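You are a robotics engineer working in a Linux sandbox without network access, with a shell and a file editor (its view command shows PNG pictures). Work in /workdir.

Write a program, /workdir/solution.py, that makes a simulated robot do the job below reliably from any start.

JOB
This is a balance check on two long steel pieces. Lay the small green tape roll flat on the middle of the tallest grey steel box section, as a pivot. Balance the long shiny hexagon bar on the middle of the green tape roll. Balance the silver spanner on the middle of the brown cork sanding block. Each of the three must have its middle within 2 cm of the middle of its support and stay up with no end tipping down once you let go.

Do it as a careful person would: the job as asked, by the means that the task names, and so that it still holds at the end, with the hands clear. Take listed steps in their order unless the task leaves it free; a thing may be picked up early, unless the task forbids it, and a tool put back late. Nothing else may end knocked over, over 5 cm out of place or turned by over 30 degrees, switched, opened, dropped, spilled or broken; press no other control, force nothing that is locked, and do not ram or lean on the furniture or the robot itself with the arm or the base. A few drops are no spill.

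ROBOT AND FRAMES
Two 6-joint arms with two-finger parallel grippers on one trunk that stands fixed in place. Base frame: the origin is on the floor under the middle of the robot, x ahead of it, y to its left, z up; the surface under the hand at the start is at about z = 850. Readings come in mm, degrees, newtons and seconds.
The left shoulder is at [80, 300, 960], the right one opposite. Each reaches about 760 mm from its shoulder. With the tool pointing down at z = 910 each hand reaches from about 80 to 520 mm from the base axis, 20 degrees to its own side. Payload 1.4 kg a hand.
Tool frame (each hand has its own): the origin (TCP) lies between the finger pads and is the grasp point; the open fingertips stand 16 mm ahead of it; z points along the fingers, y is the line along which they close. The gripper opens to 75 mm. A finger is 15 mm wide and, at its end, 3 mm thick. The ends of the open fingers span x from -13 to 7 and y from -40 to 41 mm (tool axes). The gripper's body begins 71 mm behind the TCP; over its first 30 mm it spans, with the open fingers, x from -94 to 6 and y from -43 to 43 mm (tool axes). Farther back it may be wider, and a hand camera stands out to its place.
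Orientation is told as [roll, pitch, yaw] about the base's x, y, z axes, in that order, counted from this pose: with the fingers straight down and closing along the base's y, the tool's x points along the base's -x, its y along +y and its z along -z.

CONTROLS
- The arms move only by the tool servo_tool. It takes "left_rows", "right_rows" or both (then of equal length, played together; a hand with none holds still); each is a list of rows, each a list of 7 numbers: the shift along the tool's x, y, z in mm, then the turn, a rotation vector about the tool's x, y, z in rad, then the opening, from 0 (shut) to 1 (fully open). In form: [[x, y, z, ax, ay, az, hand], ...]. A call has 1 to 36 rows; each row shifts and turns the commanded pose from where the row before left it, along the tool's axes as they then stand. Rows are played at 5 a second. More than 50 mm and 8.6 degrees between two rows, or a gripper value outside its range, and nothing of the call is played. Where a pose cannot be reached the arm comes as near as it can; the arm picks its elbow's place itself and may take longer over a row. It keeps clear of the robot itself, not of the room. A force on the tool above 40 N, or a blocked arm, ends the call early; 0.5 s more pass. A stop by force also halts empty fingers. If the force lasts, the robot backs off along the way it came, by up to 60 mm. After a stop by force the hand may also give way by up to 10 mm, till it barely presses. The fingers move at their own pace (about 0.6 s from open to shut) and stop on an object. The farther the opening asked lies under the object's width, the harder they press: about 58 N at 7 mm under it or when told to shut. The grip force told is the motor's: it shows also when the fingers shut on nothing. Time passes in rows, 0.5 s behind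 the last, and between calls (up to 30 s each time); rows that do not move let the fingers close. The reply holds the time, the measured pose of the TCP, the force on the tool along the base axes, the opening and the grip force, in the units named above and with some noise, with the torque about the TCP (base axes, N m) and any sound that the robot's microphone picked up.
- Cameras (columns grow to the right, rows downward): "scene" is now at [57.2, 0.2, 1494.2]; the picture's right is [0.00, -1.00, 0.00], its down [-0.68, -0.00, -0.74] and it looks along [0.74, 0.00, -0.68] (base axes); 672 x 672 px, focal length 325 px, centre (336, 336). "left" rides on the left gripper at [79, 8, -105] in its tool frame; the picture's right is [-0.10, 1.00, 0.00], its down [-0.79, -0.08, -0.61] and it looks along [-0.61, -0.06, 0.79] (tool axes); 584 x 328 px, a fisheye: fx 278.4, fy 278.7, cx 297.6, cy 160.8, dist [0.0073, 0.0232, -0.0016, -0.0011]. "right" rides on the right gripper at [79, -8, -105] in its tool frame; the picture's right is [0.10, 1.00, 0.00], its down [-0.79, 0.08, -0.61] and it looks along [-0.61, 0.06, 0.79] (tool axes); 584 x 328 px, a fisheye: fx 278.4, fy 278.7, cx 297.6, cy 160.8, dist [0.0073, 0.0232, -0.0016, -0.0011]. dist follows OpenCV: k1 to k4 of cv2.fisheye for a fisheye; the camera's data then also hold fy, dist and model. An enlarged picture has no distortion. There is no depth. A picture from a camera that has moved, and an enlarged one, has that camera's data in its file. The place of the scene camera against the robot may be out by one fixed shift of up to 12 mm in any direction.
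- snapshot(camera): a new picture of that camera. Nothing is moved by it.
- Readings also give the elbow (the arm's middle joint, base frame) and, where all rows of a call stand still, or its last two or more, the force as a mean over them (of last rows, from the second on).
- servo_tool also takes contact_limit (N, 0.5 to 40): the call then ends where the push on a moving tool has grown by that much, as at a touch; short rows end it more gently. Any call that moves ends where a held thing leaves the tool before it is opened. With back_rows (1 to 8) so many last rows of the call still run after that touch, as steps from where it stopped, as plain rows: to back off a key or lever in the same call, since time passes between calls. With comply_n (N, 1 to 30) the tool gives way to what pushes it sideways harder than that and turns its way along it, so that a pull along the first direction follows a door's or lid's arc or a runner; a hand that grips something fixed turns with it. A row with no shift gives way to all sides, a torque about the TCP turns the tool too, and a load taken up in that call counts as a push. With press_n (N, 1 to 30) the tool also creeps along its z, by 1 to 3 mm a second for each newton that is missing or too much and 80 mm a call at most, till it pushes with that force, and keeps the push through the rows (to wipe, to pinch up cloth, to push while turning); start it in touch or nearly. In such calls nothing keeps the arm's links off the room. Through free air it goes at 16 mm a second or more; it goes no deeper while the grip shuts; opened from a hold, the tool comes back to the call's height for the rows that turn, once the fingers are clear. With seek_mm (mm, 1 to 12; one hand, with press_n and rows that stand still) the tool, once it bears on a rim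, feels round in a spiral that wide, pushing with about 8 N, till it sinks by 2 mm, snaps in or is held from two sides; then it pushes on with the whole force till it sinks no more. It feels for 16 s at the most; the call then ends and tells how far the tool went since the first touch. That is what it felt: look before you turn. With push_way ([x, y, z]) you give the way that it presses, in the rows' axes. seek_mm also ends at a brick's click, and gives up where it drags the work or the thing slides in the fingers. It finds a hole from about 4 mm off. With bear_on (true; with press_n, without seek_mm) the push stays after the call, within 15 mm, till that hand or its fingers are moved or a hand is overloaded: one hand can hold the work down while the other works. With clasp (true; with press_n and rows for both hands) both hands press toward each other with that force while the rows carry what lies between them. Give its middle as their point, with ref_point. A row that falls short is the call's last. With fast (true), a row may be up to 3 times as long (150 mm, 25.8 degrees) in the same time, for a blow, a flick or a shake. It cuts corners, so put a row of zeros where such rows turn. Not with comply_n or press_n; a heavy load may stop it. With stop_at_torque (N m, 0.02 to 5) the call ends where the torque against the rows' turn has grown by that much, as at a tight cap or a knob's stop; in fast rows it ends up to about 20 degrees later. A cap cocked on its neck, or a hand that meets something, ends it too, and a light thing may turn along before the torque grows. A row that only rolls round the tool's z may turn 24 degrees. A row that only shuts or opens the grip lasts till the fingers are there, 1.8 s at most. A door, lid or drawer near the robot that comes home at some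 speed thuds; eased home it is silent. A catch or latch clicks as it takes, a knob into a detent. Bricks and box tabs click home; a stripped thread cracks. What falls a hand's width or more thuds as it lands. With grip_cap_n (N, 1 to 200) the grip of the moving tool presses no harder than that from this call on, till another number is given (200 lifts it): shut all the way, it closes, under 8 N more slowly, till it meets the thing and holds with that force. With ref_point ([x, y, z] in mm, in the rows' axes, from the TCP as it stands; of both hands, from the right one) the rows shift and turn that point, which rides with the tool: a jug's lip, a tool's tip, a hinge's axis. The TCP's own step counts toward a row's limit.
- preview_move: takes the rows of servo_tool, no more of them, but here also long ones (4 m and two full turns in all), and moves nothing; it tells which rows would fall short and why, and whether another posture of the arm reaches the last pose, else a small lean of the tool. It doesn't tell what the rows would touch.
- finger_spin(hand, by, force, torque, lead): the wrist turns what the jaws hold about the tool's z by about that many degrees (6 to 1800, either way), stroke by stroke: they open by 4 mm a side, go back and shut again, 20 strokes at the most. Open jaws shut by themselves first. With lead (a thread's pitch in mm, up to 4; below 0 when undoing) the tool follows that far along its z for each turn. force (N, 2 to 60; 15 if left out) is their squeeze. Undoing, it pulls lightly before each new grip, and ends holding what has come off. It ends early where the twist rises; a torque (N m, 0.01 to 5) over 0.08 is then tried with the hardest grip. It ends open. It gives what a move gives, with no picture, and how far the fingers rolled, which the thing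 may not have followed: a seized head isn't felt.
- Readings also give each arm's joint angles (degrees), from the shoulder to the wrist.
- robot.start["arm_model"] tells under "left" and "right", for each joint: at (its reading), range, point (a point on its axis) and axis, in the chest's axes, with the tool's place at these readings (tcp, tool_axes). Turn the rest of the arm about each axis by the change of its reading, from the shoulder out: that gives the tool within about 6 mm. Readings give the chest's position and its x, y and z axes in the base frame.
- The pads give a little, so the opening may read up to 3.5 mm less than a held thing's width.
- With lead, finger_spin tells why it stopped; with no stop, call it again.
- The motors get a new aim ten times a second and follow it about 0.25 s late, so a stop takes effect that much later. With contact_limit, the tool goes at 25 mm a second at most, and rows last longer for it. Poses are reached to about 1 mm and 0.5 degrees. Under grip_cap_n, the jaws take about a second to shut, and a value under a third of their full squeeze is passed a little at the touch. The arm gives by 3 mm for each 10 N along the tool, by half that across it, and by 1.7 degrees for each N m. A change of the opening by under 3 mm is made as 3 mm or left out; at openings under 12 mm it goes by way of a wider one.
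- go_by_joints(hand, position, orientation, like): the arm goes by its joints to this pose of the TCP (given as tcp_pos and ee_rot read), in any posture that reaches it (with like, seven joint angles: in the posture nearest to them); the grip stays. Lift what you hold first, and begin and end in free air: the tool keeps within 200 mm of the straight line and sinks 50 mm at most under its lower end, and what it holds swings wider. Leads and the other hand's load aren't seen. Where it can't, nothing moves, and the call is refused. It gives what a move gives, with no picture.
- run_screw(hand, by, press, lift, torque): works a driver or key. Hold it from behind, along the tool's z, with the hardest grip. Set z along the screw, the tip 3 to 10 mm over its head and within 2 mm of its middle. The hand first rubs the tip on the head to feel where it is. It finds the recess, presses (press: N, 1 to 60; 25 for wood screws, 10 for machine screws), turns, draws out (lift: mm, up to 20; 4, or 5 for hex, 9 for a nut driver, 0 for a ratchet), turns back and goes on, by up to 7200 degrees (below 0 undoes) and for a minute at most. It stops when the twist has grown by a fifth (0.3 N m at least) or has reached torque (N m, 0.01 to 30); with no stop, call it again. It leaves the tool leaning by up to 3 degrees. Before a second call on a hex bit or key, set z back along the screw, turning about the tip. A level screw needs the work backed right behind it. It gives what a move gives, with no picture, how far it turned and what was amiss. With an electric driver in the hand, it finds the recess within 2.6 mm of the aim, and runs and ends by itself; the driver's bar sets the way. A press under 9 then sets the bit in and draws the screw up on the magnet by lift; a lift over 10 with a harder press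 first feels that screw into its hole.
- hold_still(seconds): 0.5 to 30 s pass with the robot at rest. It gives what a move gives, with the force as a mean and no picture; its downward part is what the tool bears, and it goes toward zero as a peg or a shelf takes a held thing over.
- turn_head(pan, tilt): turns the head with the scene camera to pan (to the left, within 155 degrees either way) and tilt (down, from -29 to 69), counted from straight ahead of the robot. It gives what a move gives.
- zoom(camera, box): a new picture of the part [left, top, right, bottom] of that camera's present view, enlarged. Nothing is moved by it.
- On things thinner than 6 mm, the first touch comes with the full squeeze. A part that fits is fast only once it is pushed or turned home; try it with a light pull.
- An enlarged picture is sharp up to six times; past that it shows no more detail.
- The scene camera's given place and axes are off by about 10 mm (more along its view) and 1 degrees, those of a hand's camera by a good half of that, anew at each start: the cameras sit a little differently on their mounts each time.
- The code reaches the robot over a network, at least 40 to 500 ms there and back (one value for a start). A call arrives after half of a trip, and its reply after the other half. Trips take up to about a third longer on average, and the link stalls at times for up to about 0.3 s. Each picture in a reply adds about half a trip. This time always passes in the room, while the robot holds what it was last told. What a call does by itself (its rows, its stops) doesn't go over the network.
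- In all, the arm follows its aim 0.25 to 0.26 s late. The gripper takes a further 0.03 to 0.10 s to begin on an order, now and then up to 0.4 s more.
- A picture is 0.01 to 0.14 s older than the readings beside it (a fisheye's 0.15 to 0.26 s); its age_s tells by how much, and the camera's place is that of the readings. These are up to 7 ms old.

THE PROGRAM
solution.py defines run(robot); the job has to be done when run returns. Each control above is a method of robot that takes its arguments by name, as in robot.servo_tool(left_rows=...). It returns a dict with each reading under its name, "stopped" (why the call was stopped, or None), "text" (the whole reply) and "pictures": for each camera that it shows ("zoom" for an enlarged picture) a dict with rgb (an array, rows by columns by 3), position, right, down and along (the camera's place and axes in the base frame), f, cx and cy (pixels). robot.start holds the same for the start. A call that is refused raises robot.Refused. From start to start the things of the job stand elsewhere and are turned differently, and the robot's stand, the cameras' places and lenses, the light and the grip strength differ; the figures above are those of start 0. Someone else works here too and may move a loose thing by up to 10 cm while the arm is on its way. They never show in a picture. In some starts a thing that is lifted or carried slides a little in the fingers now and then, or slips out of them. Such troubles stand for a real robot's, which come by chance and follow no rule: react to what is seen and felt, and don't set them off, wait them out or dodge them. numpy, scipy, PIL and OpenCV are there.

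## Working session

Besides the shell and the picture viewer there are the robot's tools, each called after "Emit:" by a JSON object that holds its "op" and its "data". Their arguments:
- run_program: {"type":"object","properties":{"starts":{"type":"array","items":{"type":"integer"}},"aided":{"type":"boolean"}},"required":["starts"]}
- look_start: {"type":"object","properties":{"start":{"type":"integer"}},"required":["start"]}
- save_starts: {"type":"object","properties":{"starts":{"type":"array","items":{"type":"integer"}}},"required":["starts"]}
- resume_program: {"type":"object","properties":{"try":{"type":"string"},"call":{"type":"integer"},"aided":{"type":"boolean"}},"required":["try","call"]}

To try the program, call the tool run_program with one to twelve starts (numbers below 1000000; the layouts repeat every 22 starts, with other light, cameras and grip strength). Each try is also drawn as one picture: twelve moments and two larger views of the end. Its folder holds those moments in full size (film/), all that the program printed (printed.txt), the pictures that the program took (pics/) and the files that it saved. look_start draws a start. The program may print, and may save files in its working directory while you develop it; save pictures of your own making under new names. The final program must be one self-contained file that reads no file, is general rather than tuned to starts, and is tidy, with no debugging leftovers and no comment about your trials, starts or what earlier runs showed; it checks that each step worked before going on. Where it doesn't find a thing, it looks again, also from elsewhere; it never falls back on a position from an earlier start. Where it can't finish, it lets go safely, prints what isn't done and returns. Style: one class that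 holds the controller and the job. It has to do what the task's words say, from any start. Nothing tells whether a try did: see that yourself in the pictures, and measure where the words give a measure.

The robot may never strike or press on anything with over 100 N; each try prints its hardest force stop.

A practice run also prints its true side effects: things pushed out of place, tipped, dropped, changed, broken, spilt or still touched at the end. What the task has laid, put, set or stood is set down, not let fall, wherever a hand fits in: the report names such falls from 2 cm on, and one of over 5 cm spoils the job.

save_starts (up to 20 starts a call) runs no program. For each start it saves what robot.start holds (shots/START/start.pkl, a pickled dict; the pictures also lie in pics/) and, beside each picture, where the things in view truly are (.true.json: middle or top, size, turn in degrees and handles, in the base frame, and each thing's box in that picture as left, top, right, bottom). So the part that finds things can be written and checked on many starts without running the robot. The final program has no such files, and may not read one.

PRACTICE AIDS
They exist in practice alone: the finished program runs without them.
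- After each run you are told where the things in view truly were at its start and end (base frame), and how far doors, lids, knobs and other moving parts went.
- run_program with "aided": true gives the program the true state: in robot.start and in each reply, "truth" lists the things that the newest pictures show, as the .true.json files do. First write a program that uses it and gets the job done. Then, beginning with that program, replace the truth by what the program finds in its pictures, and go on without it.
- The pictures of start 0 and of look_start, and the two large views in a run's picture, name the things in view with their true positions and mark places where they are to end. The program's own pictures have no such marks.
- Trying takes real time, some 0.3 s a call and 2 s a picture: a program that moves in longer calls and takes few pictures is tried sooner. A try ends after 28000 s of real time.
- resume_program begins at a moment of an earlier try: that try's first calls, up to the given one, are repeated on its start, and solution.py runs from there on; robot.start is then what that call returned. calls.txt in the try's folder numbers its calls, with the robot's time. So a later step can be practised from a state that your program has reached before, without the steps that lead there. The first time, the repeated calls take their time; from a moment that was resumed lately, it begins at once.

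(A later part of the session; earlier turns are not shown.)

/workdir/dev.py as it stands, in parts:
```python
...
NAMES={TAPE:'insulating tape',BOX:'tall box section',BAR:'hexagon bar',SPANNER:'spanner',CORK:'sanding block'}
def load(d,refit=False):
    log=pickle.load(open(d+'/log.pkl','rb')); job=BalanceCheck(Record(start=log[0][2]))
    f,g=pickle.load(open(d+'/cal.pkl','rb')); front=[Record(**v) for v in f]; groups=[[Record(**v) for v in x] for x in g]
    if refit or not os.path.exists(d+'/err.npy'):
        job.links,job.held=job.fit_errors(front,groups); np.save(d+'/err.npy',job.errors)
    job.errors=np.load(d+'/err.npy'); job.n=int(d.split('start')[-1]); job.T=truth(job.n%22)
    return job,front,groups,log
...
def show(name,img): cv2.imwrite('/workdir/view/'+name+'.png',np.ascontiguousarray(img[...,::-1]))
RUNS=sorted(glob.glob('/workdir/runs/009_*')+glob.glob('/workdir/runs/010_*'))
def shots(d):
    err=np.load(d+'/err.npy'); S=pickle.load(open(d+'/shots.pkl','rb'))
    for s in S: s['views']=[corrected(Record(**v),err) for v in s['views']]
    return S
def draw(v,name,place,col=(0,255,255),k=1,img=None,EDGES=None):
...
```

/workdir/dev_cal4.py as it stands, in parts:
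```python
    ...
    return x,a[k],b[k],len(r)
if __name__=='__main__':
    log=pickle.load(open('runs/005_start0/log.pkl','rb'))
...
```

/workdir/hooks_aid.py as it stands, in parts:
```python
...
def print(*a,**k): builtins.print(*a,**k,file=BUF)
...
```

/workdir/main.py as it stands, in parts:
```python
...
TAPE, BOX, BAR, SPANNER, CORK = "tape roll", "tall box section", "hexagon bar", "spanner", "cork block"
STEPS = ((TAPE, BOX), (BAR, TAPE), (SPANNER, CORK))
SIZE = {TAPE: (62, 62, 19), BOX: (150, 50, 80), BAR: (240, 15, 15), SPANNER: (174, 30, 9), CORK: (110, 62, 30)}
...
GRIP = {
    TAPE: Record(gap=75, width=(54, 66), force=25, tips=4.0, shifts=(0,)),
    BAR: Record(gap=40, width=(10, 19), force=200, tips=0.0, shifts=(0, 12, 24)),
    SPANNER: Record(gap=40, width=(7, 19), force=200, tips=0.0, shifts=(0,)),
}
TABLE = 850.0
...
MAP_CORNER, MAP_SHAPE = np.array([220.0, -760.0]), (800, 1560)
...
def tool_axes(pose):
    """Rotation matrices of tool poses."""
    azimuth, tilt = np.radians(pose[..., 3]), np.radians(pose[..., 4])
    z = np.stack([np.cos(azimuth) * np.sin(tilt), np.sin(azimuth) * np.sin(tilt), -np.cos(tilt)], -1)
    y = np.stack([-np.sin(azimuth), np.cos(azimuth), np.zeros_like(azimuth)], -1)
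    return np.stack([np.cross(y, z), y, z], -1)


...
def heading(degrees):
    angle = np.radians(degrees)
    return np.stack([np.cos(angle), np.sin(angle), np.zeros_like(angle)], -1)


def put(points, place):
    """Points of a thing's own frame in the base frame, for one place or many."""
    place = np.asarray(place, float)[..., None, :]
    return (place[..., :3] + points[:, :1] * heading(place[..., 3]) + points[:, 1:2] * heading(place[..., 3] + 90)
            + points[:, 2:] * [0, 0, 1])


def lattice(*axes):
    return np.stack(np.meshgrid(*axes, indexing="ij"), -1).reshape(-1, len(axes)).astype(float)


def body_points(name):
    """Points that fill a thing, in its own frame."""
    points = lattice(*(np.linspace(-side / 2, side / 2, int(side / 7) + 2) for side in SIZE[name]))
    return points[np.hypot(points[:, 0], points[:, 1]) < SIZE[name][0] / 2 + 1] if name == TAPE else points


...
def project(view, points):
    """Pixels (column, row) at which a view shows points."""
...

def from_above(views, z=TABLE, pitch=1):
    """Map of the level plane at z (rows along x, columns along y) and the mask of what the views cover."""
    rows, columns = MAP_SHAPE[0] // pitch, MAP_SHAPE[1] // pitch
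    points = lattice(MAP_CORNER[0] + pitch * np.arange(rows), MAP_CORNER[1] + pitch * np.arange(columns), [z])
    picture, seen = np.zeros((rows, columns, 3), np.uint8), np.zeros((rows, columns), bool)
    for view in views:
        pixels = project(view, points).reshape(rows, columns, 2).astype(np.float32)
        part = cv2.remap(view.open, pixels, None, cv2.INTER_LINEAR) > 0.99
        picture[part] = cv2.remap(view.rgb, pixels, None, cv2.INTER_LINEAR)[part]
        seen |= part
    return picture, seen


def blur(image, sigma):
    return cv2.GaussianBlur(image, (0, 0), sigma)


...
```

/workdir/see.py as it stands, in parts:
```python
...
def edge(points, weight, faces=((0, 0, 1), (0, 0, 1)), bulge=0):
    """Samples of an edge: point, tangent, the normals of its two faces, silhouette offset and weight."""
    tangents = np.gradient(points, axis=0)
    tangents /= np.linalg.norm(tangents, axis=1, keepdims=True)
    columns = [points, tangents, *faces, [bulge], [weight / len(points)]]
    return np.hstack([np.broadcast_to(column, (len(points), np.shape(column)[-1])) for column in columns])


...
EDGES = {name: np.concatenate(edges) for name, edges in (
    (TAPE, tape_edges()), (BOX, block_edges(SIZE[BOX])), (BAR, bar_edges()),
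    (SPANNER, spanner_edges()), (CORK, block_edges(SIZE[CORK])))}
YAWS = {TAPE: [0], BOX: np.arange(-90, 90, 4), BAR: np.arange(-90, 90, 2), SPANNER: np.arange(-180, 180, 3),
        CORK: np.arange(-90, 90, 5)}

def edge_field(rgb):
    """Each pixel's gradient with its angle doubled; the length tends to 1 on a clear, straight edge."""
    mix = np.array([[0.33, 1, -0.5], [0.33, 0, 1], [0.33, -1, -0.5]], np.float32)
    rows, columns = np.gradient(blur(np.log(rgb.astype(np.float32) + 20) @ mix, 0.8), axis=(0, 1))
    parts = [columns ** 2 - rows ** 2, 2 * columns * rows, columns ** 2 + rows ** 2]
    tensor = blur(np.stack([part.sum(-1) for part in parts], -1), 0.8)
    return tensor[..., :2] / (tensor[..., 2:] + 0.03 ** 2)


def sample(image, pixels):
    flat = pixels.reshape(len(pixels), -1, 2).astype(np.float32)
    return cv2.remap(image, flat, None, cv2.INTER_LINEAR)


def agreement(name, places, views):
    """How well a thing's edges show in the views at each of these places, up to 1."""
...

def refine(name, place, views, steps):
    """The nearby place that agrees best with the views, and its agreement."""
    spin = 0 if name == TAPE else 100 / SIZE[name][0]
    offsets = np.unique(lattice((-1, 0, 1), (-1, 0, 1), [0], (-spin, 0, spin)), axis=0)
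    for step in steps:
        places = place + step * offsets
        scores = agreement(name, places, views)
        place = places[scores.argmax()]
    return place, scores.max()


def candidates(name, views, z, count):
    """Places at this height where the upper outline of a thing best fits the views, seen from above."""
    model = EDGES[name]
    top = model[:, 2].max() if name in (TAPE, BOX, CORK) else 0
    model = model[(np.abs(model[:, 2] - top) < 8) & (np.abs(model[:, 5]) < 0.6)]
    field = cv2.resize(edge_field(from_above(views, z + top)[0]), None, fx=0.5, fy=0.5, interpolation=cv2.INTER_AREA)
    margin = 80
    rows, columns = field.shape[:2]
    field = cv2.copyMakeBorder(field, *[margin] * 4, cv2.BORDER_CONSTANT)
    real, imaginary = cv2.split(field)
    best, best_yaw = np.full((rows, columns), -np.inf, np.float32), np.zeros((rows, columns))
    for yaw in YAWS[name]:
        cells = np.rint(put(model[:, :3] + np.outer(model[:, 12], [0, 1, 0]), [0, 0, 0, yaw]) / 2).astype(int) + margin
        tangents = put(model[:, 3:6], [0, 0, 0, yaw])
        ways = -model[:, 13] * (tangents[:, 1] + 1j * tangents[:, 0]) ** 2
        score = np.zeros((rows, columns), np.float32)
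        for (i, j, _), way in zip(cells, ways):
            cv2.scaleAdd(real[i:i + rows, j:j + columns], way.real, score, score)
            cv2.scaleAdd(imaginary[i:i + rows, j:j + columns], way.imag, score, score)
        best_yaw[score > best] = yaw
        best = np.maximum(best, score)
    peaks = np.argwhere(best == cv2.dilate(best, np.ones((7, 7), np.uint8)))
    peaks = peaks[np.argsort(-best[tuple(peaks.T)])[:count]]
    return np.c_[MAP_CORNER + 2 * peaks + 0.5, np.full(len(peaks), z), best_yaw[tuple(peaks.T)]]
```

View /workdir/view/a.png

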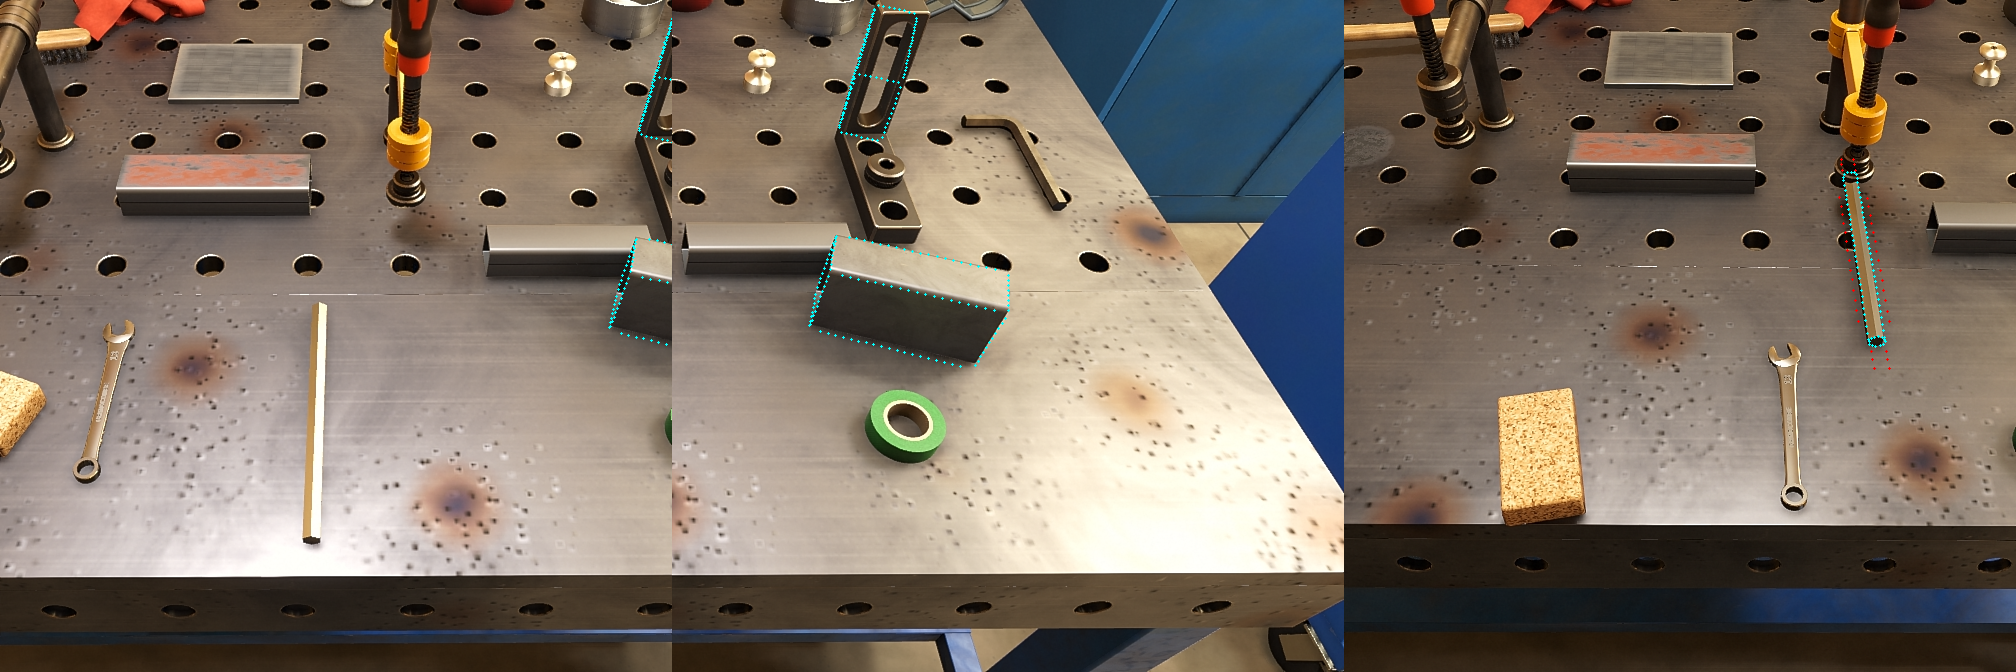

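```bash
cd /workdir && python - <<'EOF'
s=open('see.py').read()
a=s.index('def refine'); b=s.index('def candidates')
s=s[:a]+'''def refine(name, place, views, steps):
    """The nearby place that agrees best with the views, and its agreement."""
    spins = [0] if name == TAPE else np.array([-100, 0, 100]) / SIZE[name][0]
    offsets = lattice(np.arange(-8, 9) if name == BAR else (-2, -1, 0, 1, 2), (-1, 0, 1), [0], spins)
    for step in steps:
        places = np.c_[put(step * offsets[:, :3], place), place[3] + step * offsets[:, 3]]
        scores = agreement(name, places, views)
        place = places[scores.argmax()]
    return place, scores.max()


'''+s[b:]
s=s.replace('''    peaks = peaks[np.argsort(-best[tuple(peaks.T)])[:count]]
    return np.c_[MAP_CORNER + 2 * peaks + 0.5, np.full(len(peaks), z), best_yaw[tuple(peaks.T)]]''','''    peaks = peaks[np.argsort(-best[tuple(peaks.T)])]
    return np.c_[MAP_CORNER + 2 * peaks + 0.5, np.full(len(peaks), z), best_yaw[tuple(peaks.T)]]''').replace("def candidates(name, views, z, count):","def candidates(name, views, z):").replace("Places at this height where the upper outline of a thing best fits the views, seen from above.","Places at this height where a thing's upper outline fits the views seen from above, best first.")
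s+='''

def over(places, support, place, margin):
    """Whether these places lie over a support."""
    away = places[..., :3] - place[:3]
    return ((np.abs(away @ heading(place[3])) < SIZE[support][0] / 2 + margin)
            & (np.abs(away @ heading(place[3] + 90)) < SIZE[support][1] / 2 + margin))


def search(name, views, known):
    half = SIZE[name][2] / 2
    places = candidates(name, views, TABLE + half)
    places = places[np.hypot(places[:, 0] - 80, np.abs(places[:, 1]) - 300) < 730]
    support = dict(STEPS).get(name)
    if support in known:
        base = known[support]
        upper = candidates(name, views, base[2] + SIZE[support][2] / 2 + half)
        places = np.r_[places[~over(places, support, base, 0)][:8], upper[over(upper, support, base, 8)][:3]]
    return sorted((refine(name, place, views, (2, 1.5, 1, 0.5)) for place in places[:11]), key=lambda found: -found[1])
'''
open('see.py','w').write(s)
EOF
cat > dev_see.py <<'EOF'
from dev import *
from see import *
import sys
from multiprocessing import Pool
cv2.setNumThreads(1)
def one(d):
    out=[]; last=None
    for i,s in enumerate(shots(d)):
        if s['kind']!='scene': continue
        key=np.round([s['true'][n] for n in NAMES]).tolist()
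        if key==last: continue
        last=key; V=s['views']
        for v in V: v.edges=edge_field(v.rgb)
        known={}; t0=time.time()
        for name in (BOX,CORK,TAPE,BAR,SPANNER):
            T=s['true'][name]; R=search(name,V,known); known[name]=R[0][0]
            dist=np.array([np.linalg.norm(r[0][:3]-T[:3]) for r in R]); sc=np.array([r[1] for r in R]); far=dist>25
            out.append((d[-3:],i,name,bool(T[2]>TABLE+SIZE[name][2]/2+10),np.round(R[0][0][:3]-T[:3],1),round(sc[0],2),round(sc[far].max() if far.any() else 0,2)))
    return out,time.time()-t0
if __name__=='__main__':
    res=Pool(2).map(one,RUNS); O=sum((r[0] for r in res),[]); print('time',np.mean([r[1] for r in res]))
    for name in NAMES:
        for up in (False,True):
            X=[o for o in O if o[2]==name and o[3]==up]
            if not X: continue
            E=np.array([o[4] for o in X]); good=np.linalg.norm(E,axis=1)<7
            print(name,up,len(X),'mean',E[good].mean(0).round(1),'sd',E[good].std(0).round(1),'score min/med',min(o[5] for o in X),np.median([o[5] for o in X]),'false max',max(o[6] for o in X),'least margin',round(min(o[5]-o[6] for o in X),2))
            for o,g in zip(X,good):
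                if not g: print('     BAD',o)
EOF
time python dev_see.py
```

```text
time 13.380319338578444
tape roll False 16 mean [ 1.2 -1.   0. ] sd [0.8 1.5 0. ] score min/med 0.91 0.94 false max 0.56 least margin 0.38
tape roll True 42 mean [ 2.4 -1.4 -0.1] sd [0.9 1.1 0.3] score min/med 0.33 0.55 false max 0.67 least margin 0.0
     BAD ('114', 10, 'tape roll', True, array([ 169. , -107.4,  -80. ]), np.float64(0.5), np.float64(0.5))
     BAD ('114', 15, 'tape roll', True, array([ 169. , -107.4,  -80. ]), np.float64(0.51), np.float64(0.51))
     BAD ('117', 13, 'tape roll', True, array([ 79.5, -61.8, -80. ]), np.float64(0.34), np.float64(0.34))
     BAD ('117', 18, 'tape roll', True, array([ 78.5, -59.3, -80. ]), np.float64(0.33), np.float64(0.33))
     BAD ('118', 10, 'tape roll', True, array([276. , -60.3, -80. ]), np.float64(0.52), np.float64(0.52))
     BAD ('118', 15, 'tape roll', True, array([276. , -60.8, -80. ]), np.float64(0.53), np.float64(0.53))
     BAD ('119', 8, 'tape roll', True, array([ 61., -22., -80.]), np.float64(0.65), np.float64(0.65))
     BAD ('119', 13, 'tape roll', True, array([ 212.5, -325. ,  -80. ]), np.float64(0.53), np.float64(0.53))
     BAD ('119', 18, 'tape roll', True, array([ 212.5, -325. ,  -80. ]), np.float64(0.54), np.float64(0.54))
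     BAD ('120', 10, 'tape roll', True, array([ 84.9, -46.3, -80. ]), np.float64(0.5), np.float64(0.5))
     BAD ('120', 15, 'tape roll', True, array([ 85.4, -46.3, -80. ]), np.float64(0.5), np.float64(0.5))
     BAD ('122', 10, 'tape roll', True, array([ 116.3, -406.7,  -80. ]), np.float64(0.54), np.float64(0.54))
     BAD ('122', 15, 'tape roll', True, array([ 116.3, -406.7,  -80. ]), np.float64(0.54), np.float64(0.54))
     BAD ('123', 10, 'tape roll', True, array([214.9, 716.8, -80. ]), np.float64(0.37), np.float64(0.37))
     BAD ('123', 15, 'tape roll', True, array([215.4, 716.8, -80. ]), np.float64(0.37), np.float64(0.37))
     BAD ('135', 13, 'tape roll', True, array([162.6, -35.1, -80. ]), np.float64(0.56), np.float64(0.56))
     BAD ('135', 18, 'tape roll', True, array([162.6, -35.1, -80. ]), np.float64(0.56), np.float64(0.56))
tall box section False 58 mean [ 0.6 -0.6  0. ] sd [1.8 1.3 0. ] score min/med 0.34 0.675 false max 0.5 least margin 0.0
     BAD ('114', 10, 'tall box section', False, array([167. , 414.1,   0. ]), np.float64(0.38), np.float64(0.38))
     BAD ('114', 15, 'tall box section', False, array([167. , 413.6,   0. ]), np.float64(0.38), np.float64(0.38))
     BAD ('117', 13, 'tall box section', False, array([-219.5,  184.7,    0. ]), np.float64(0.47), np.float64(0.47))
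     BAD ('117', 18, 'tall box section', False, array([-219.5,  192.7,    0. ]), np.float64(0.49), np.float64(0.49))
     BAD ('118', 10, 'tall box section', False, array([273. , 421.2,   0. ]), np.float64(0.37), np.float64(0.37))
     BAD ('118', 15, 'tall box section', False, array([168.5, 105.3,   0. ]), np.float64(0.37), np.float64(0.37))
     BAD ('119', 8, 'tall box section', False, array([215.5, 203. ,   0. ]), np.float64(0.38), np.float64(0.38))
     BAD ('119', 13, 'tall box section', False, array([215.5, 203. ,   0. ]), np.float64(0.37), np.float64(0.37))
     BAD ('119', 18, 'tall box section', False, array([215.5, 203.5,   0. ]), np.float64(0.38), np.float64(0.38))
     BAD ('120', 10, 'tall box section', False, array([-282. ,  186.3,    0. ]), np.float64(0.5), np.float64(0.5))
     BAD ('120', 15, 'tall box section', False, array([-282.1,  196.8,    0. ]), np.float64(0.49), np.float64(0.49))
     BAD ('122', 10, 'tall box section', False, array([116.9, 119.9,   0. ]), np.float64(0.41), np.float64(0.41))
     BAD ('122', 15, 'tall box section', False, array([-324.5,  233.4,    0. ]), np.float64(0.5), np.float64(0.5))
     BAD ('123', 10, 'tall box section', False, array([134.9, 481.8,   0. ]), np.float64(0.34), np.float64(0.34))
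     BAD ('123', 15, 'tall box section', False, array([134.9, 481.8,   0. ]), np.float64(0.34), np.float64(0.34))
     BAD ('135', 8, 'tall box section', False, array([-55.4,  57.3,   0. ]), np.float64(0.42), np.float64(0.42))
     BAD ('135', 13, 'tall box section', False, array([-296.4,  -28.6,    0. ]), np.float64(0.39), np.float64(0.39))
     BAD ('135', 18, 'tall box section', False, array([-296.4,  -28.6,    0. ]), np.float64(0.4), np.float64(0.4))
hexagon bar False 31 mean [ 1.3 -0.4 -0.5] sd [1.3 0.9 0.2] score min/med 0.68 0.82 false max 0.65 least margin 0.09
hexagon bar True 27 mean [ 1.7 -1.5  0.5] sd [0.8 1.3 0. ] score min/med 0.44 0.64 false max 0.71 least margin 0.0
     BAD ('114', 10, 'hexagon bar', True, array([155. , -73.5, -79.5]), np.float64(0.47), np.float64(0.47))
     BAD ('114', 15, 'hexagon bar', True, array([198.5, 407. , -98.5]), np.float64(0.5), np.float64(0.5))
     BAD ('117', 13, 'hexagon bar', True, array([ 62.5, -53. , -79.5]), np.float64(0.62), np.float64(0.62))
     BAD ('117', 18, 'hexagon bar', True, array([-297.7, -187.4,  -98.5]), np.float64(0.71), np.float64(0.71))
     BAD ('118', 10, 'hexagon bar', True, array([-178.1,  131.8,  -98.5]), np.float64(0.52), np.float64(0.52))
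     BAD ('118', 15, 'hexagon bar', True, array([-178.1,  135.3,  -98.5]), np.float64(0.51), np.float64(0.51))
     BAD ('119', 13, 'hexagon bar', True, array([ 62.5, -35. , -98.5]), np.float64(0.62), np.float64(0.62))
     BAD ('119', 18, 'hexagon bar', True, array([ 62.5, -35. , -98.5]), np.float64(0.63), np.float64(0.63))
     BAD ('120', 10, 'hexagon bar', True, array([-352. , -132. ,  -98.5]), np.float64(0.64), np.float64(0.64))
     BAD ('120', 15, 'hexagon bar', True, array([-348.2, -139.9,  -98.5]), np.float64(0.65), np.float64(0.65))
     BAD ('122', 10, 'hexagon bar', True, array([-308.3,  293.2,  -98.5]), np.float64(0.56), np.float64(0.56))
     BAD ('122', 15, 'hexagon bar', True, array([-307.8,  293.7,  -98.5]), np.float64(0.57), np.float64(0.57))
     BAD ('123', 10, 'hexagon bar', True, array([ 76.9, -59.2, -98.5]), np.float64(0.6), np.float64(0.6))
     BAD ('123', 15, 'hexagon bar', True, array([ 76.9, -59.2, -98.5]), np.float64(0.6), np.float64(0.6))
     BAD ('135', 13, 'hexagon bar', True, array([227.5,  -3.9, -98.5]), np.float64(0.45), np.float64(0.45))
     BAD ('135', 18, 'hexagon bar', True, array([226.5,  -3.9, -98.5]), np.float64(0.44), np.float64(0.44))
spanner False 45 mean [-0.8  0.6  0. ] sd [1.  1.4 0. ] score min/med 0.67 0.76 false max 0.58 least margin 0.12
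spanner True 13 mean [-1.1  0.1  1.9] sd [1.4 1.1 0.3] score min/med 0.56 0.68 false max 0.59 least margin 0.0
     BAD ('118', 15, 'spanner', True, array([-347.5,  213.2,  -28. ]), np.float64(0.56), np.float64(0.56))
cork block False 58 mean [0.1 0.2 0. ] sd [0.8 1.5 0. ] score min/med 0.63 0.77 false max 0.6 least margin 0.1
real	6m45.258s
user	12m36.570s
sys	0m20.213s
```

```bash
cd /workdir && python - <<'EOF'
s=open('main.py').read()
a=s.index('def from_above'); b=s.index('def blur')
s=s[:a]+'''def from_above(views, z=TABLE, corner=MAP_CORNER, shape=MAP_SHAPE):
    """Map of the level plane at z (rows along x, columns along y) and the mask of what the views cover."""
    points = lattice(corner[0] + np.arange(shape[0]), corner[1] + np.arange(shape[1]), [z])
    picture, seen = np.zeros((*shape, 3), np.uint8), np.zeros(shape, bool)
    for view in views:
        pixels = project(view, points).reshape(*shape, 2).astype(np.float32)
        part = cv2.remap(view.open, pixels, None, cv2.INTER_LINEAR) > 0.99
        picture[part] = cv2.remap(view.rgb, pixels, None, cv2.INTER_LINEAR)[part]
        seen |= part
    return picture, seen


'''+s[b:]
open('main.py','w').write(s)
s=open('see.py').read()
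a=s.index('def candidates')
s=s[:a]+'''def candidates(name, views, middle, reach):
    """Level places within reach of a point where a thing's upper outline fits the views, best first."""
    model = EDGES[name]
    top = model[:, 2].max() if name in (TAPE, BOX, CORK) else 0
    model = model[(np.abs(model[:, 2] - top) < 8) & (np.abs(model[:, 5]) < 0.6)]
    outline = model[:, :3] + np.outer(model[:, 12], [0, 1, 0])
    margin, (rows, columns) = int(np.linalg.norm(outline, axis=1).max() / 2) + 2, reach
    corner = np.subtract(middle[:2], reach)
    picture, _ = from_above(views, middle[2] + top, corner - 2 * margin, [2 * (side + 2 * margin) for side in reach])
    real, imaginary = cv2.split(cv2.resize(edge_field(picture), None, fx=0.5, fy=0.5, interpolation=cv2.INTER_AREA))
    best, best_yaw = np.full(reach, -np.inf, np.float32), np.zeros(reach)
    for yaw in YAWS[name]:
        cells = np.rint(put(outline, [0, 0, 0, yaw]) / 2).astype(int) + margin
        ways = -model[:, 13] * (put(model[:, 3:6], [0, 0, 0, yaw]) @ [1j, 1, 0]) ** 2
        score = np.zeros(reach, np.float32)
        for (i, j, _), way in zip(cells, ways):
            cv2.scaleAdd(real[i:i + rows, j:j + columns], way.real, score, score)
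            cv2.scaleAdd(imaginary[i:i + rows, j:j + columns], way.imag, score, score)
        best_yaw[score > best] = yaw
        best = np.maximum(best, score)
    peaks = np.argwhere(best == cv2.dilate(best, np.ones((7, 7), np.uint8)))
    peaks = peaks[np.argsort(-best[tuple(peaks.T)])]
    return np.c_[corner + 2 * peaks + 0.5, np.full(len(peaks), middle[2]), best_yaw[tuple(peaks.T)]]


def over(places, support, place, margin):
    """Whether these places lie over a support."""
    away = places[..., :3] - place[:3]
    return ((np.abs(away @ heading(place[3])) < SIZE[support][0] / 2 + margin)
            & (np.abs(away @ heading(place[3] + 90)) < SIZE[support][1] / 2 + margin))


def hidden(view, bodies):
    """The view without the parts that these convex sets of points cover."""
    cover = np.zeros(view.open.shape, np.uint8)
    for points in bodies:
        cv2.fillConvexPoly(cover, cv2.convexHull(np.clip(project(view, points), -3000, 3000).astype(np.int32)), 1)
    return Record(**{**vars(view), "open": view.open * (cv2.dilate(cover, np.ones((7, 7), np.uint8)) == 0)})


def search(name, views, known):
    half, support = SIZE[name][2] / 2, dict(STEPS).get(name)
    places = candidates(name, views, (550, 0, TABLE + half), (240, 700))
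    places = places[np.hypot(places[:, 0] - 80, np.abs(places[:, 1]) - 300) < 730]
    if support in known:
        base = known[support]
        upper = candidates(name, views, base[:3] + [0, 0, SIZE[support][2] / 2 + half], (80, 80))
        places = np.r_[upper[over(upper, support, base, 8)][:2], places[~over(places, support, base, 0)]]
    places = list(places[:8])
    if name in known:
        places.append(known[name])
        above = [put(body_points(other), place) for other, place in known.items()
                 if place[2] - known[name][2] > half and np.linalg.norm(place[:2] - known[name][:2]) < 90]
        views = [hidden(view, above) for view in views]
    return sorted((refine(name, place, views, (2.5, 1.5, 0.7)) for place in places), key=lambda found: -found[1])
'''
open('see.py','w').write(s)
s=open('dev_see.py').read()
s=s.replace("known={}; t0","rng=np.random.default_rng(i); known={n:s['true'][n]+rng.normal(size=4)*[3,3,0,2] for n in NAMES} if i else {}; t0")
s=s.replace("round(sc[far].max() if far.any() else 0,2)))","round(sc[far].max() if far.any() else 0,2),R[np.argmax(far)][0]))")
s=s.replace("    for name in NAMES:\n","    pickle.dump(O,open('view/O.pkl','wb'))\n    for name in NAMES:\n").replace("print('     BAD',o)","print('     BAD',o[:6])")
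open('dev_see.py','w').write(s)
EOF
export OMP_NUM_THREADS=1 OPENBLAS_NUM_THREADS=1; time python dev_see.py
```

```text
time 4.25137996673584
tape roll False 16 mean [ 1.1 -0.9  0. ] sd [0.8 1.5 0. ] score min/med 0.91 0.94 false max 0.56 least margin 0.37
tape roll True 42 mean [ 2.1 -1.3  0. ] sd [1.1 1.1 0. ] score min/med 0.56 0.915 false max 0.86 least margin 0.03
tall box section False 58 mean [ 0.5 -0.5  0. ] sd [1.7 1.2 0. ] score min/med 0.67 0.785 false max 0.5 least margin 0.25
hexagon bar False 31 mean [ 1.3 -0.3 -0.4] sd [1.4 1.  0.2] score min/med 0.68 0.81 false max 0.58 least margin 0.17
hexagon bar True 27 mean [ 1.7 -1.2  0.5] sd [0.9 1.  0.3] score min/med 0.66 0.72 false max 0.65 least margin 0.09
spanner False 45 mean [-0.8  0.5  0. ] sd [1.1 1.5 0. ] score min/med 0.67 0.76 false max 0.57 least margin 0.15
spanner True 13 mean [-0.8  0.1  1.6] sd [1.5 1.  0.7] score min/med 0.53 0.68 false max 0.57 least margin 0.02
cork block False 58 mean [0.2 0.2 0. ] sd [0.8 1.6 0. ] score min/med 0.71 0.78 false max 0.72 least margin 0.15
real	2m11.567s
user	3m59.876s
sys	0m7.924s
```

```bash
cd /workdir && cat > dev_false.py <<'EOF'
from dev import *
from see import *
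O=pickle.load(open('view/O.pkl','rb')); tiles=[]
for name in (TAPE,CORK,BAR,SPANNER):
    seen=set(); row=[]
    for o in sorted([o for o in O if o[2]==name],key=lambda o:-o[6]):
        if o[0] in seen: continue
        seen.add(o[0]); d=[r for r in RUNS if r.endswith(o[0])][0]; V=shots(d)[o[1]]['views']; p=o[7]
        v=min(V,key=lambda v:np.abs(project(v,p[:3])-336).max()); im=cv2.copyMakeBorder(draw(v,name,p),300,300,300,300,0); c=np.clip(project(v,p[:3]).astype(int),-100,770)+300
        t=im[c[1]-140:c[1]+140,c[0]-140:c[0]+140].copy(); cv2.putText(t,f'{o[0]} {o[6]} {p[:3].astype(int)}',(2,14),0,0.5,(255,255,0)); row.append(t)
        if len(row)==6: break
    tiles.append(np.hstack(row))
show('a',np.vstack(tiles))
EOF
python dev_false.py
```

```text
(no output)
```

View /workdir/view/a.png

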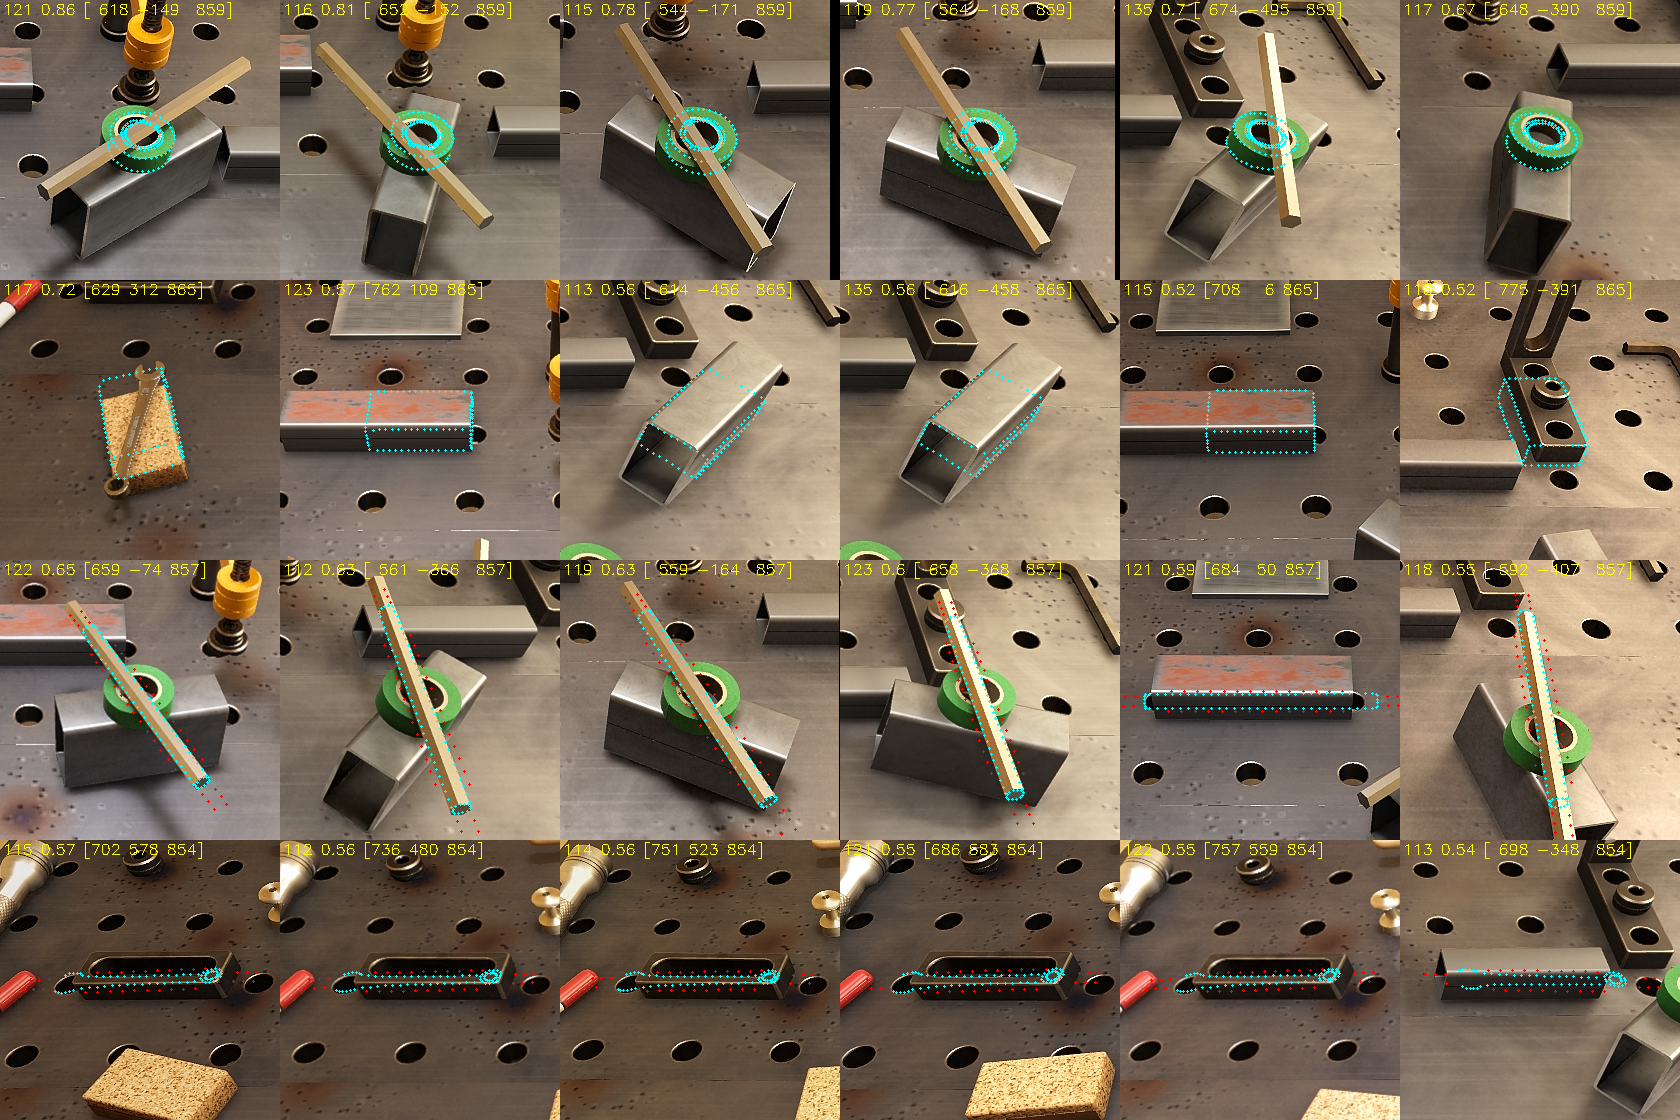

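```bash
cd /workdir && cat > dev_col.py <<'EOF'
from dev import *
from see import *
def face(name):
    L,W,H=SIZE[name]
    if name==TAPE: return 26*heading(np.arange(0,360,20))+[0,0,H/2]
    if name in (BAR,SPANNER): return lattice(np.linspace(-L/3,L/3,12),[-3,3],[H/3 if name==BAR else 1])
    return lattice(np.linspace(-.42*L,.42*L,7),np.linspace(-.4*W,.4*W,4),[H/2])
mix=np.array([[0.33,1,-0.5],[0.33,0,1],[0.33,-1,-0.5]],np.float32)
def tint(name,p,V):
    out=[]
    for v in V:
        L=np.log(v.rgb.astype(np.float32)+20)@mix; px=project(v,put(face(name),p))[None]; ok=sample(v.open,px)[0]>.99
        out.append(sample(L,px)[0][ok]-np.median(L[::8,::8].reshape(-1,3),0))
    out=np.concatenate(out); return np.median(out,0) if len(out) else np.full(3,np.nan)
O=pickle.load(open('view/O.pkl','rb')); R={}
for d in RUNS:
    S=shots(d)
    for i,s in enumerate(S):
        if s['kind']=='scene':
            for o in O:
                if o[0]==d[-3:] and o[1]==i:
                    R.setdefault((o[2],'scene'),[]).append(tint(o[2],s['true'][o[2]],s['views']))
                    if o[6]>0.45 and np.linalg.norm(o[7][:2]-s['true'][o[2]][:2])>130: R.setdefault((o[2],'false'),[]).append(tint(o[2],o[7],s['views']))
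        else: R.setdefault((s['name'],'hand'),[]).append(tint(s['name'],s['true'][s['name']],s['views']))
for k in sorted(R): print(k,len(R[k]),*[np.nanpercentile(np.array(R[k])[:,c],[0,5,50,95,100]).round(2) for c in range(3)])
EOF
python dev_col.py
```

```text
('cork block', 'false') 34 [-0.78 -0.66  0.17  0.38  0.39] [-0.09 -0.04  0.15  0.18  0.2 ] [-0.07 -0.05 -0.04  0.01  0.02]
('cork block', 'hand') 26 [-0.25 -0.04  0.22  0.55  0.55] [0.08 0.12 0.27 0.49 0.52] [0.04 0.05 0.09 0.11 0.12]
('cork block', 'scene') 58 [0.53 0.57 0.65 0.72 0.72] [0.01 0.02 0.24 0.32 0.35] [0.09 0.09 0.11 0.14 0.14]
('hexagon bar', 'false') 37 [-1.22 -0.71 -0.54  0.18  0.2 ] [-0.11 -0.04 -0.    0.14  0.18] [-0.03 -0.01  0.01  0.03  0.05]
('hexagon bar', 'hand') 26 [-0.02  0.02  0.13  0.26  0.35] [0.2  0.21 0.28 0.39 0.41] [0.03 0.05 0.07 0.1  0.1 ]
('hexagon bar', 'scene') 58 [0.03 0.04 0.23 0.54 0.58] [-0.03  0.1   0.29  0.38  0.4 ] [0.03 0.05 0.08 0.11 0.12]
('spanner', 'false') 55 [-0.82 -0.81 -0.28  0.52  0.6 ] [-0.11 -0.11  0.1   0.27  0.52] [-0.02 -0.02  0.02  0.1   0.12]
('spanner', 'hand') 32 [0.04 0.08 0.3  0.38 0.41] [0.22 0.24 0.31 0.45 0.5 ] [0.06 0.06 0.08 0.11 0.12]
('spanner', 'scene') 58 [0.07 0.08 0.26 0.5  0.52] [-0.03 -0.03  0.25  0.42  0.43] [0.02 0.03 0.07 0.09 0.13]
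('tall box section', 'false') 7 [-1.18 -1.06 -0.77  0.33  0.37] [-0.02  0.    0.07  0.23  0.23] [-0.06 -0.06  0.    0.01  0.01]
('tall box section', 'hand') 26 [-0.55 -0.47 -0.05  0.33  0.37] [-0.19 -0.17 -0.01  0.06  0.07] [-0.03 -0.02  0.01  0.42  0.5 ]
('tall box section', 'scene') 58 [0.04 0.08 0.18 0.42 0.52] [-0.09 -0.07 -0.03  0.02  0.07] [0.   0.01 0.02 0.05 0.06]
('tape roll', 'false') 16 [-0.26 -0.24 -0.09 -0.04 -0.03] [0.12 0.13 0.14 0.16 0.17] [0.01 0.01 0.02 0.02 0.02]
('tape roll', 'hand') 56 [-0.6  -0.32  0.11  0.36  0.44] [-0.23 -0.19 -0.05  0.2   0.35] [0.04 0.11 0.53 0.61 0.63]
('tape roll', 'scene') 58 [-0.05 -0.04  0.14  0.26  0.29] [-0.12 -0.1  -0.07 -0.02 -0.02] [0.39 0.42 0.47 0.52 0.55]
```

```bash
cd /workdir && python - <<'EOF'
s=open('see.py').read()
s=s.replace('''def edge_field(rgb):
    """Each pixel's gradient with its angle doubled; the length tends to 1 on a clear, straight edge."""
    mix = np.array([[0.33, 1, -0.5], [0.33, 0, 1], [0.33, -1, -0.5]], np.float32)
    rows, columns = np.gradient(blur(np.log(rgb.astype(np.float32) + 20) @ mix, 0.8), axis=(0, 1))
''','''def tints(rgb):
    """Brightness, warmth and greenness on a logarithmic scale."""
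    mix = np.array([[0.33, 1, -0.5], [0.33, 0, 1], [0.33, -1, -0.5]], np.float32)
    return np.log(rgb.astype(np.float32) + 20) @ mix


def edge_field(rgb):
    """Each pixel's gradient with its angle doubled; the length tends to 1 on a clear, straight edge."""
    rows, columns = np.gradient(blur(tints(rgb), 0.8), axis=(0, 1))
''')
a=s.index('def search')
s=s[:a]+'''def off_colour(name, place, views):
    """How far a thing's upper face at this place is too dark or not green enough, next to the table."""
    length, width, height = SIZE[name]
    face = lattice(np.linspace(-length / 3, length / 3, 12), (-width / 8, width / 8), [0])
    face = put((26 * heading(np.arange(0, 360, 15)) if name == TAPE else face) + [0, 0, height / 2], place)
    found = []
    for view in views:
        pixels = project(view, face)[None]
        usual = np.median(tints(view.rgb[::9, ::9]), axis=(0, 1))
        found.extend(tints(sample(view.rgb, pixels)[sample(view.open, pixels) > 0.9]) - usual)
    return np.maximum(LEAST_TINT[name] - np.median(found, 0)[::2], 0) @ [0.5, 2] if found else 0.3


LEAST_TINT = {TAPE: (-0.6, 0.25), BOX: (-0.2, -0.05), BAR: (-0.1, 0.01), SPANNER: (-0.1, 0.01), CORK: (0.3, 0.05)}


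def search(name, views, known):
    half, support = SIZE[name][2] / 2, dict(STEPS).get(name)
    places = candidates(name, views, (550, 0, TABLE + half), (240, 700))
    places = places[np.hypot(places[:, 0] - 80, np.abs(places[:, 1]) - 300) < 730]
    if support in known:
        base = known[support]
        upper = candidates(name, views, base[:3] + [0, 0, SIZE[support][2] / 2 + half], (80, 80))
        places = np.r_[upper[over(upper, support, base, 8)][:2], places[~over(places, support, base, 0)]]
    found = []
    for place in [*places[:8], *([known[name]] if name in known else [])]:
        distance = np.linalg.norm(place[:3] - views[0].eye)
        nearer = [put(body_points(other), at) for other, at in known.items()
                  if other != name and np.linalg.norm(at[:3] - views[0].eye) < distance and at[2] > place[2]]
        clear = [hidden(view, nearer) for view in views]
        place, score = refine(name, place, clear, (2.5, 1.5, 0.7))
        found.append((place, score - off_colour(name, place, clear)))
    return sorted(found, key=lambda found: -found[1])


def hand_bodies(gap):
    """Convex sets of points in the tool frame that cover each finger and the gripper's body."""
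    tip, root = lattice((-7, 6), (0, 4), [16]), lattice((-52, 7), (0, 36), [-55])
    finger = np.linspace(tip, root, 6).reshape(-1, 3) + [0, gap / 2, 0]
    return [finger, finger * [1, -1, 1], lattice((-94, -40, 7), np.linspace(-75, 75, 7), (-62, -100))]
'''
open('see.py','w').write(s)
EOF
cat > dev_hand.py <<'EOF'
from dev import *
from see import *
def prep(s):
    v=s['views'][0]; v.open=(v.rgb.max(2)>0).astype(np.float32); p,a,_=s['tool']; L=s['load']
    gap={TAPE:61,BAR:15,SPANNER:12.5}[L['name']] if L else GRIP[s['name']].gap
    B=[p+b@a.T for b in hand_bodies(gap)]
    if L: B.append(p+(L['hold']+body_points(L['name'])@tool_axes(np.array([0,0,0,0,L['tilt']])))@a.T)
    v=hidden(v,B); v.edges=edge_field(v.rgb); return v
if __name__=='__main__':
    ims=[]
    for d in (RUNS[2],RUNS[5]):
        for s in shots(d):
            if s['kind']=='hand':
                v=prep(s); im=v.rgb.copy(); im[cv2.morphologyEx(v.open,cv2.MORPH_GRADIENT,np.ones((2,2)))>0]=(255,0,255); ims.append(draw(v,s['name'],s['true'][s['name']],img=im)[::-1,::-1])
    ims=[ims[i] for i in (0,1,2,3,4,5,7,8,9,11,12+5,12+9)]
    show('a',np.vstack([np.hstack(ims[i:i+3]) for i in (0,3,6,9)]))
EOF
python dev_hand.py
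```

```text
(no output)
```

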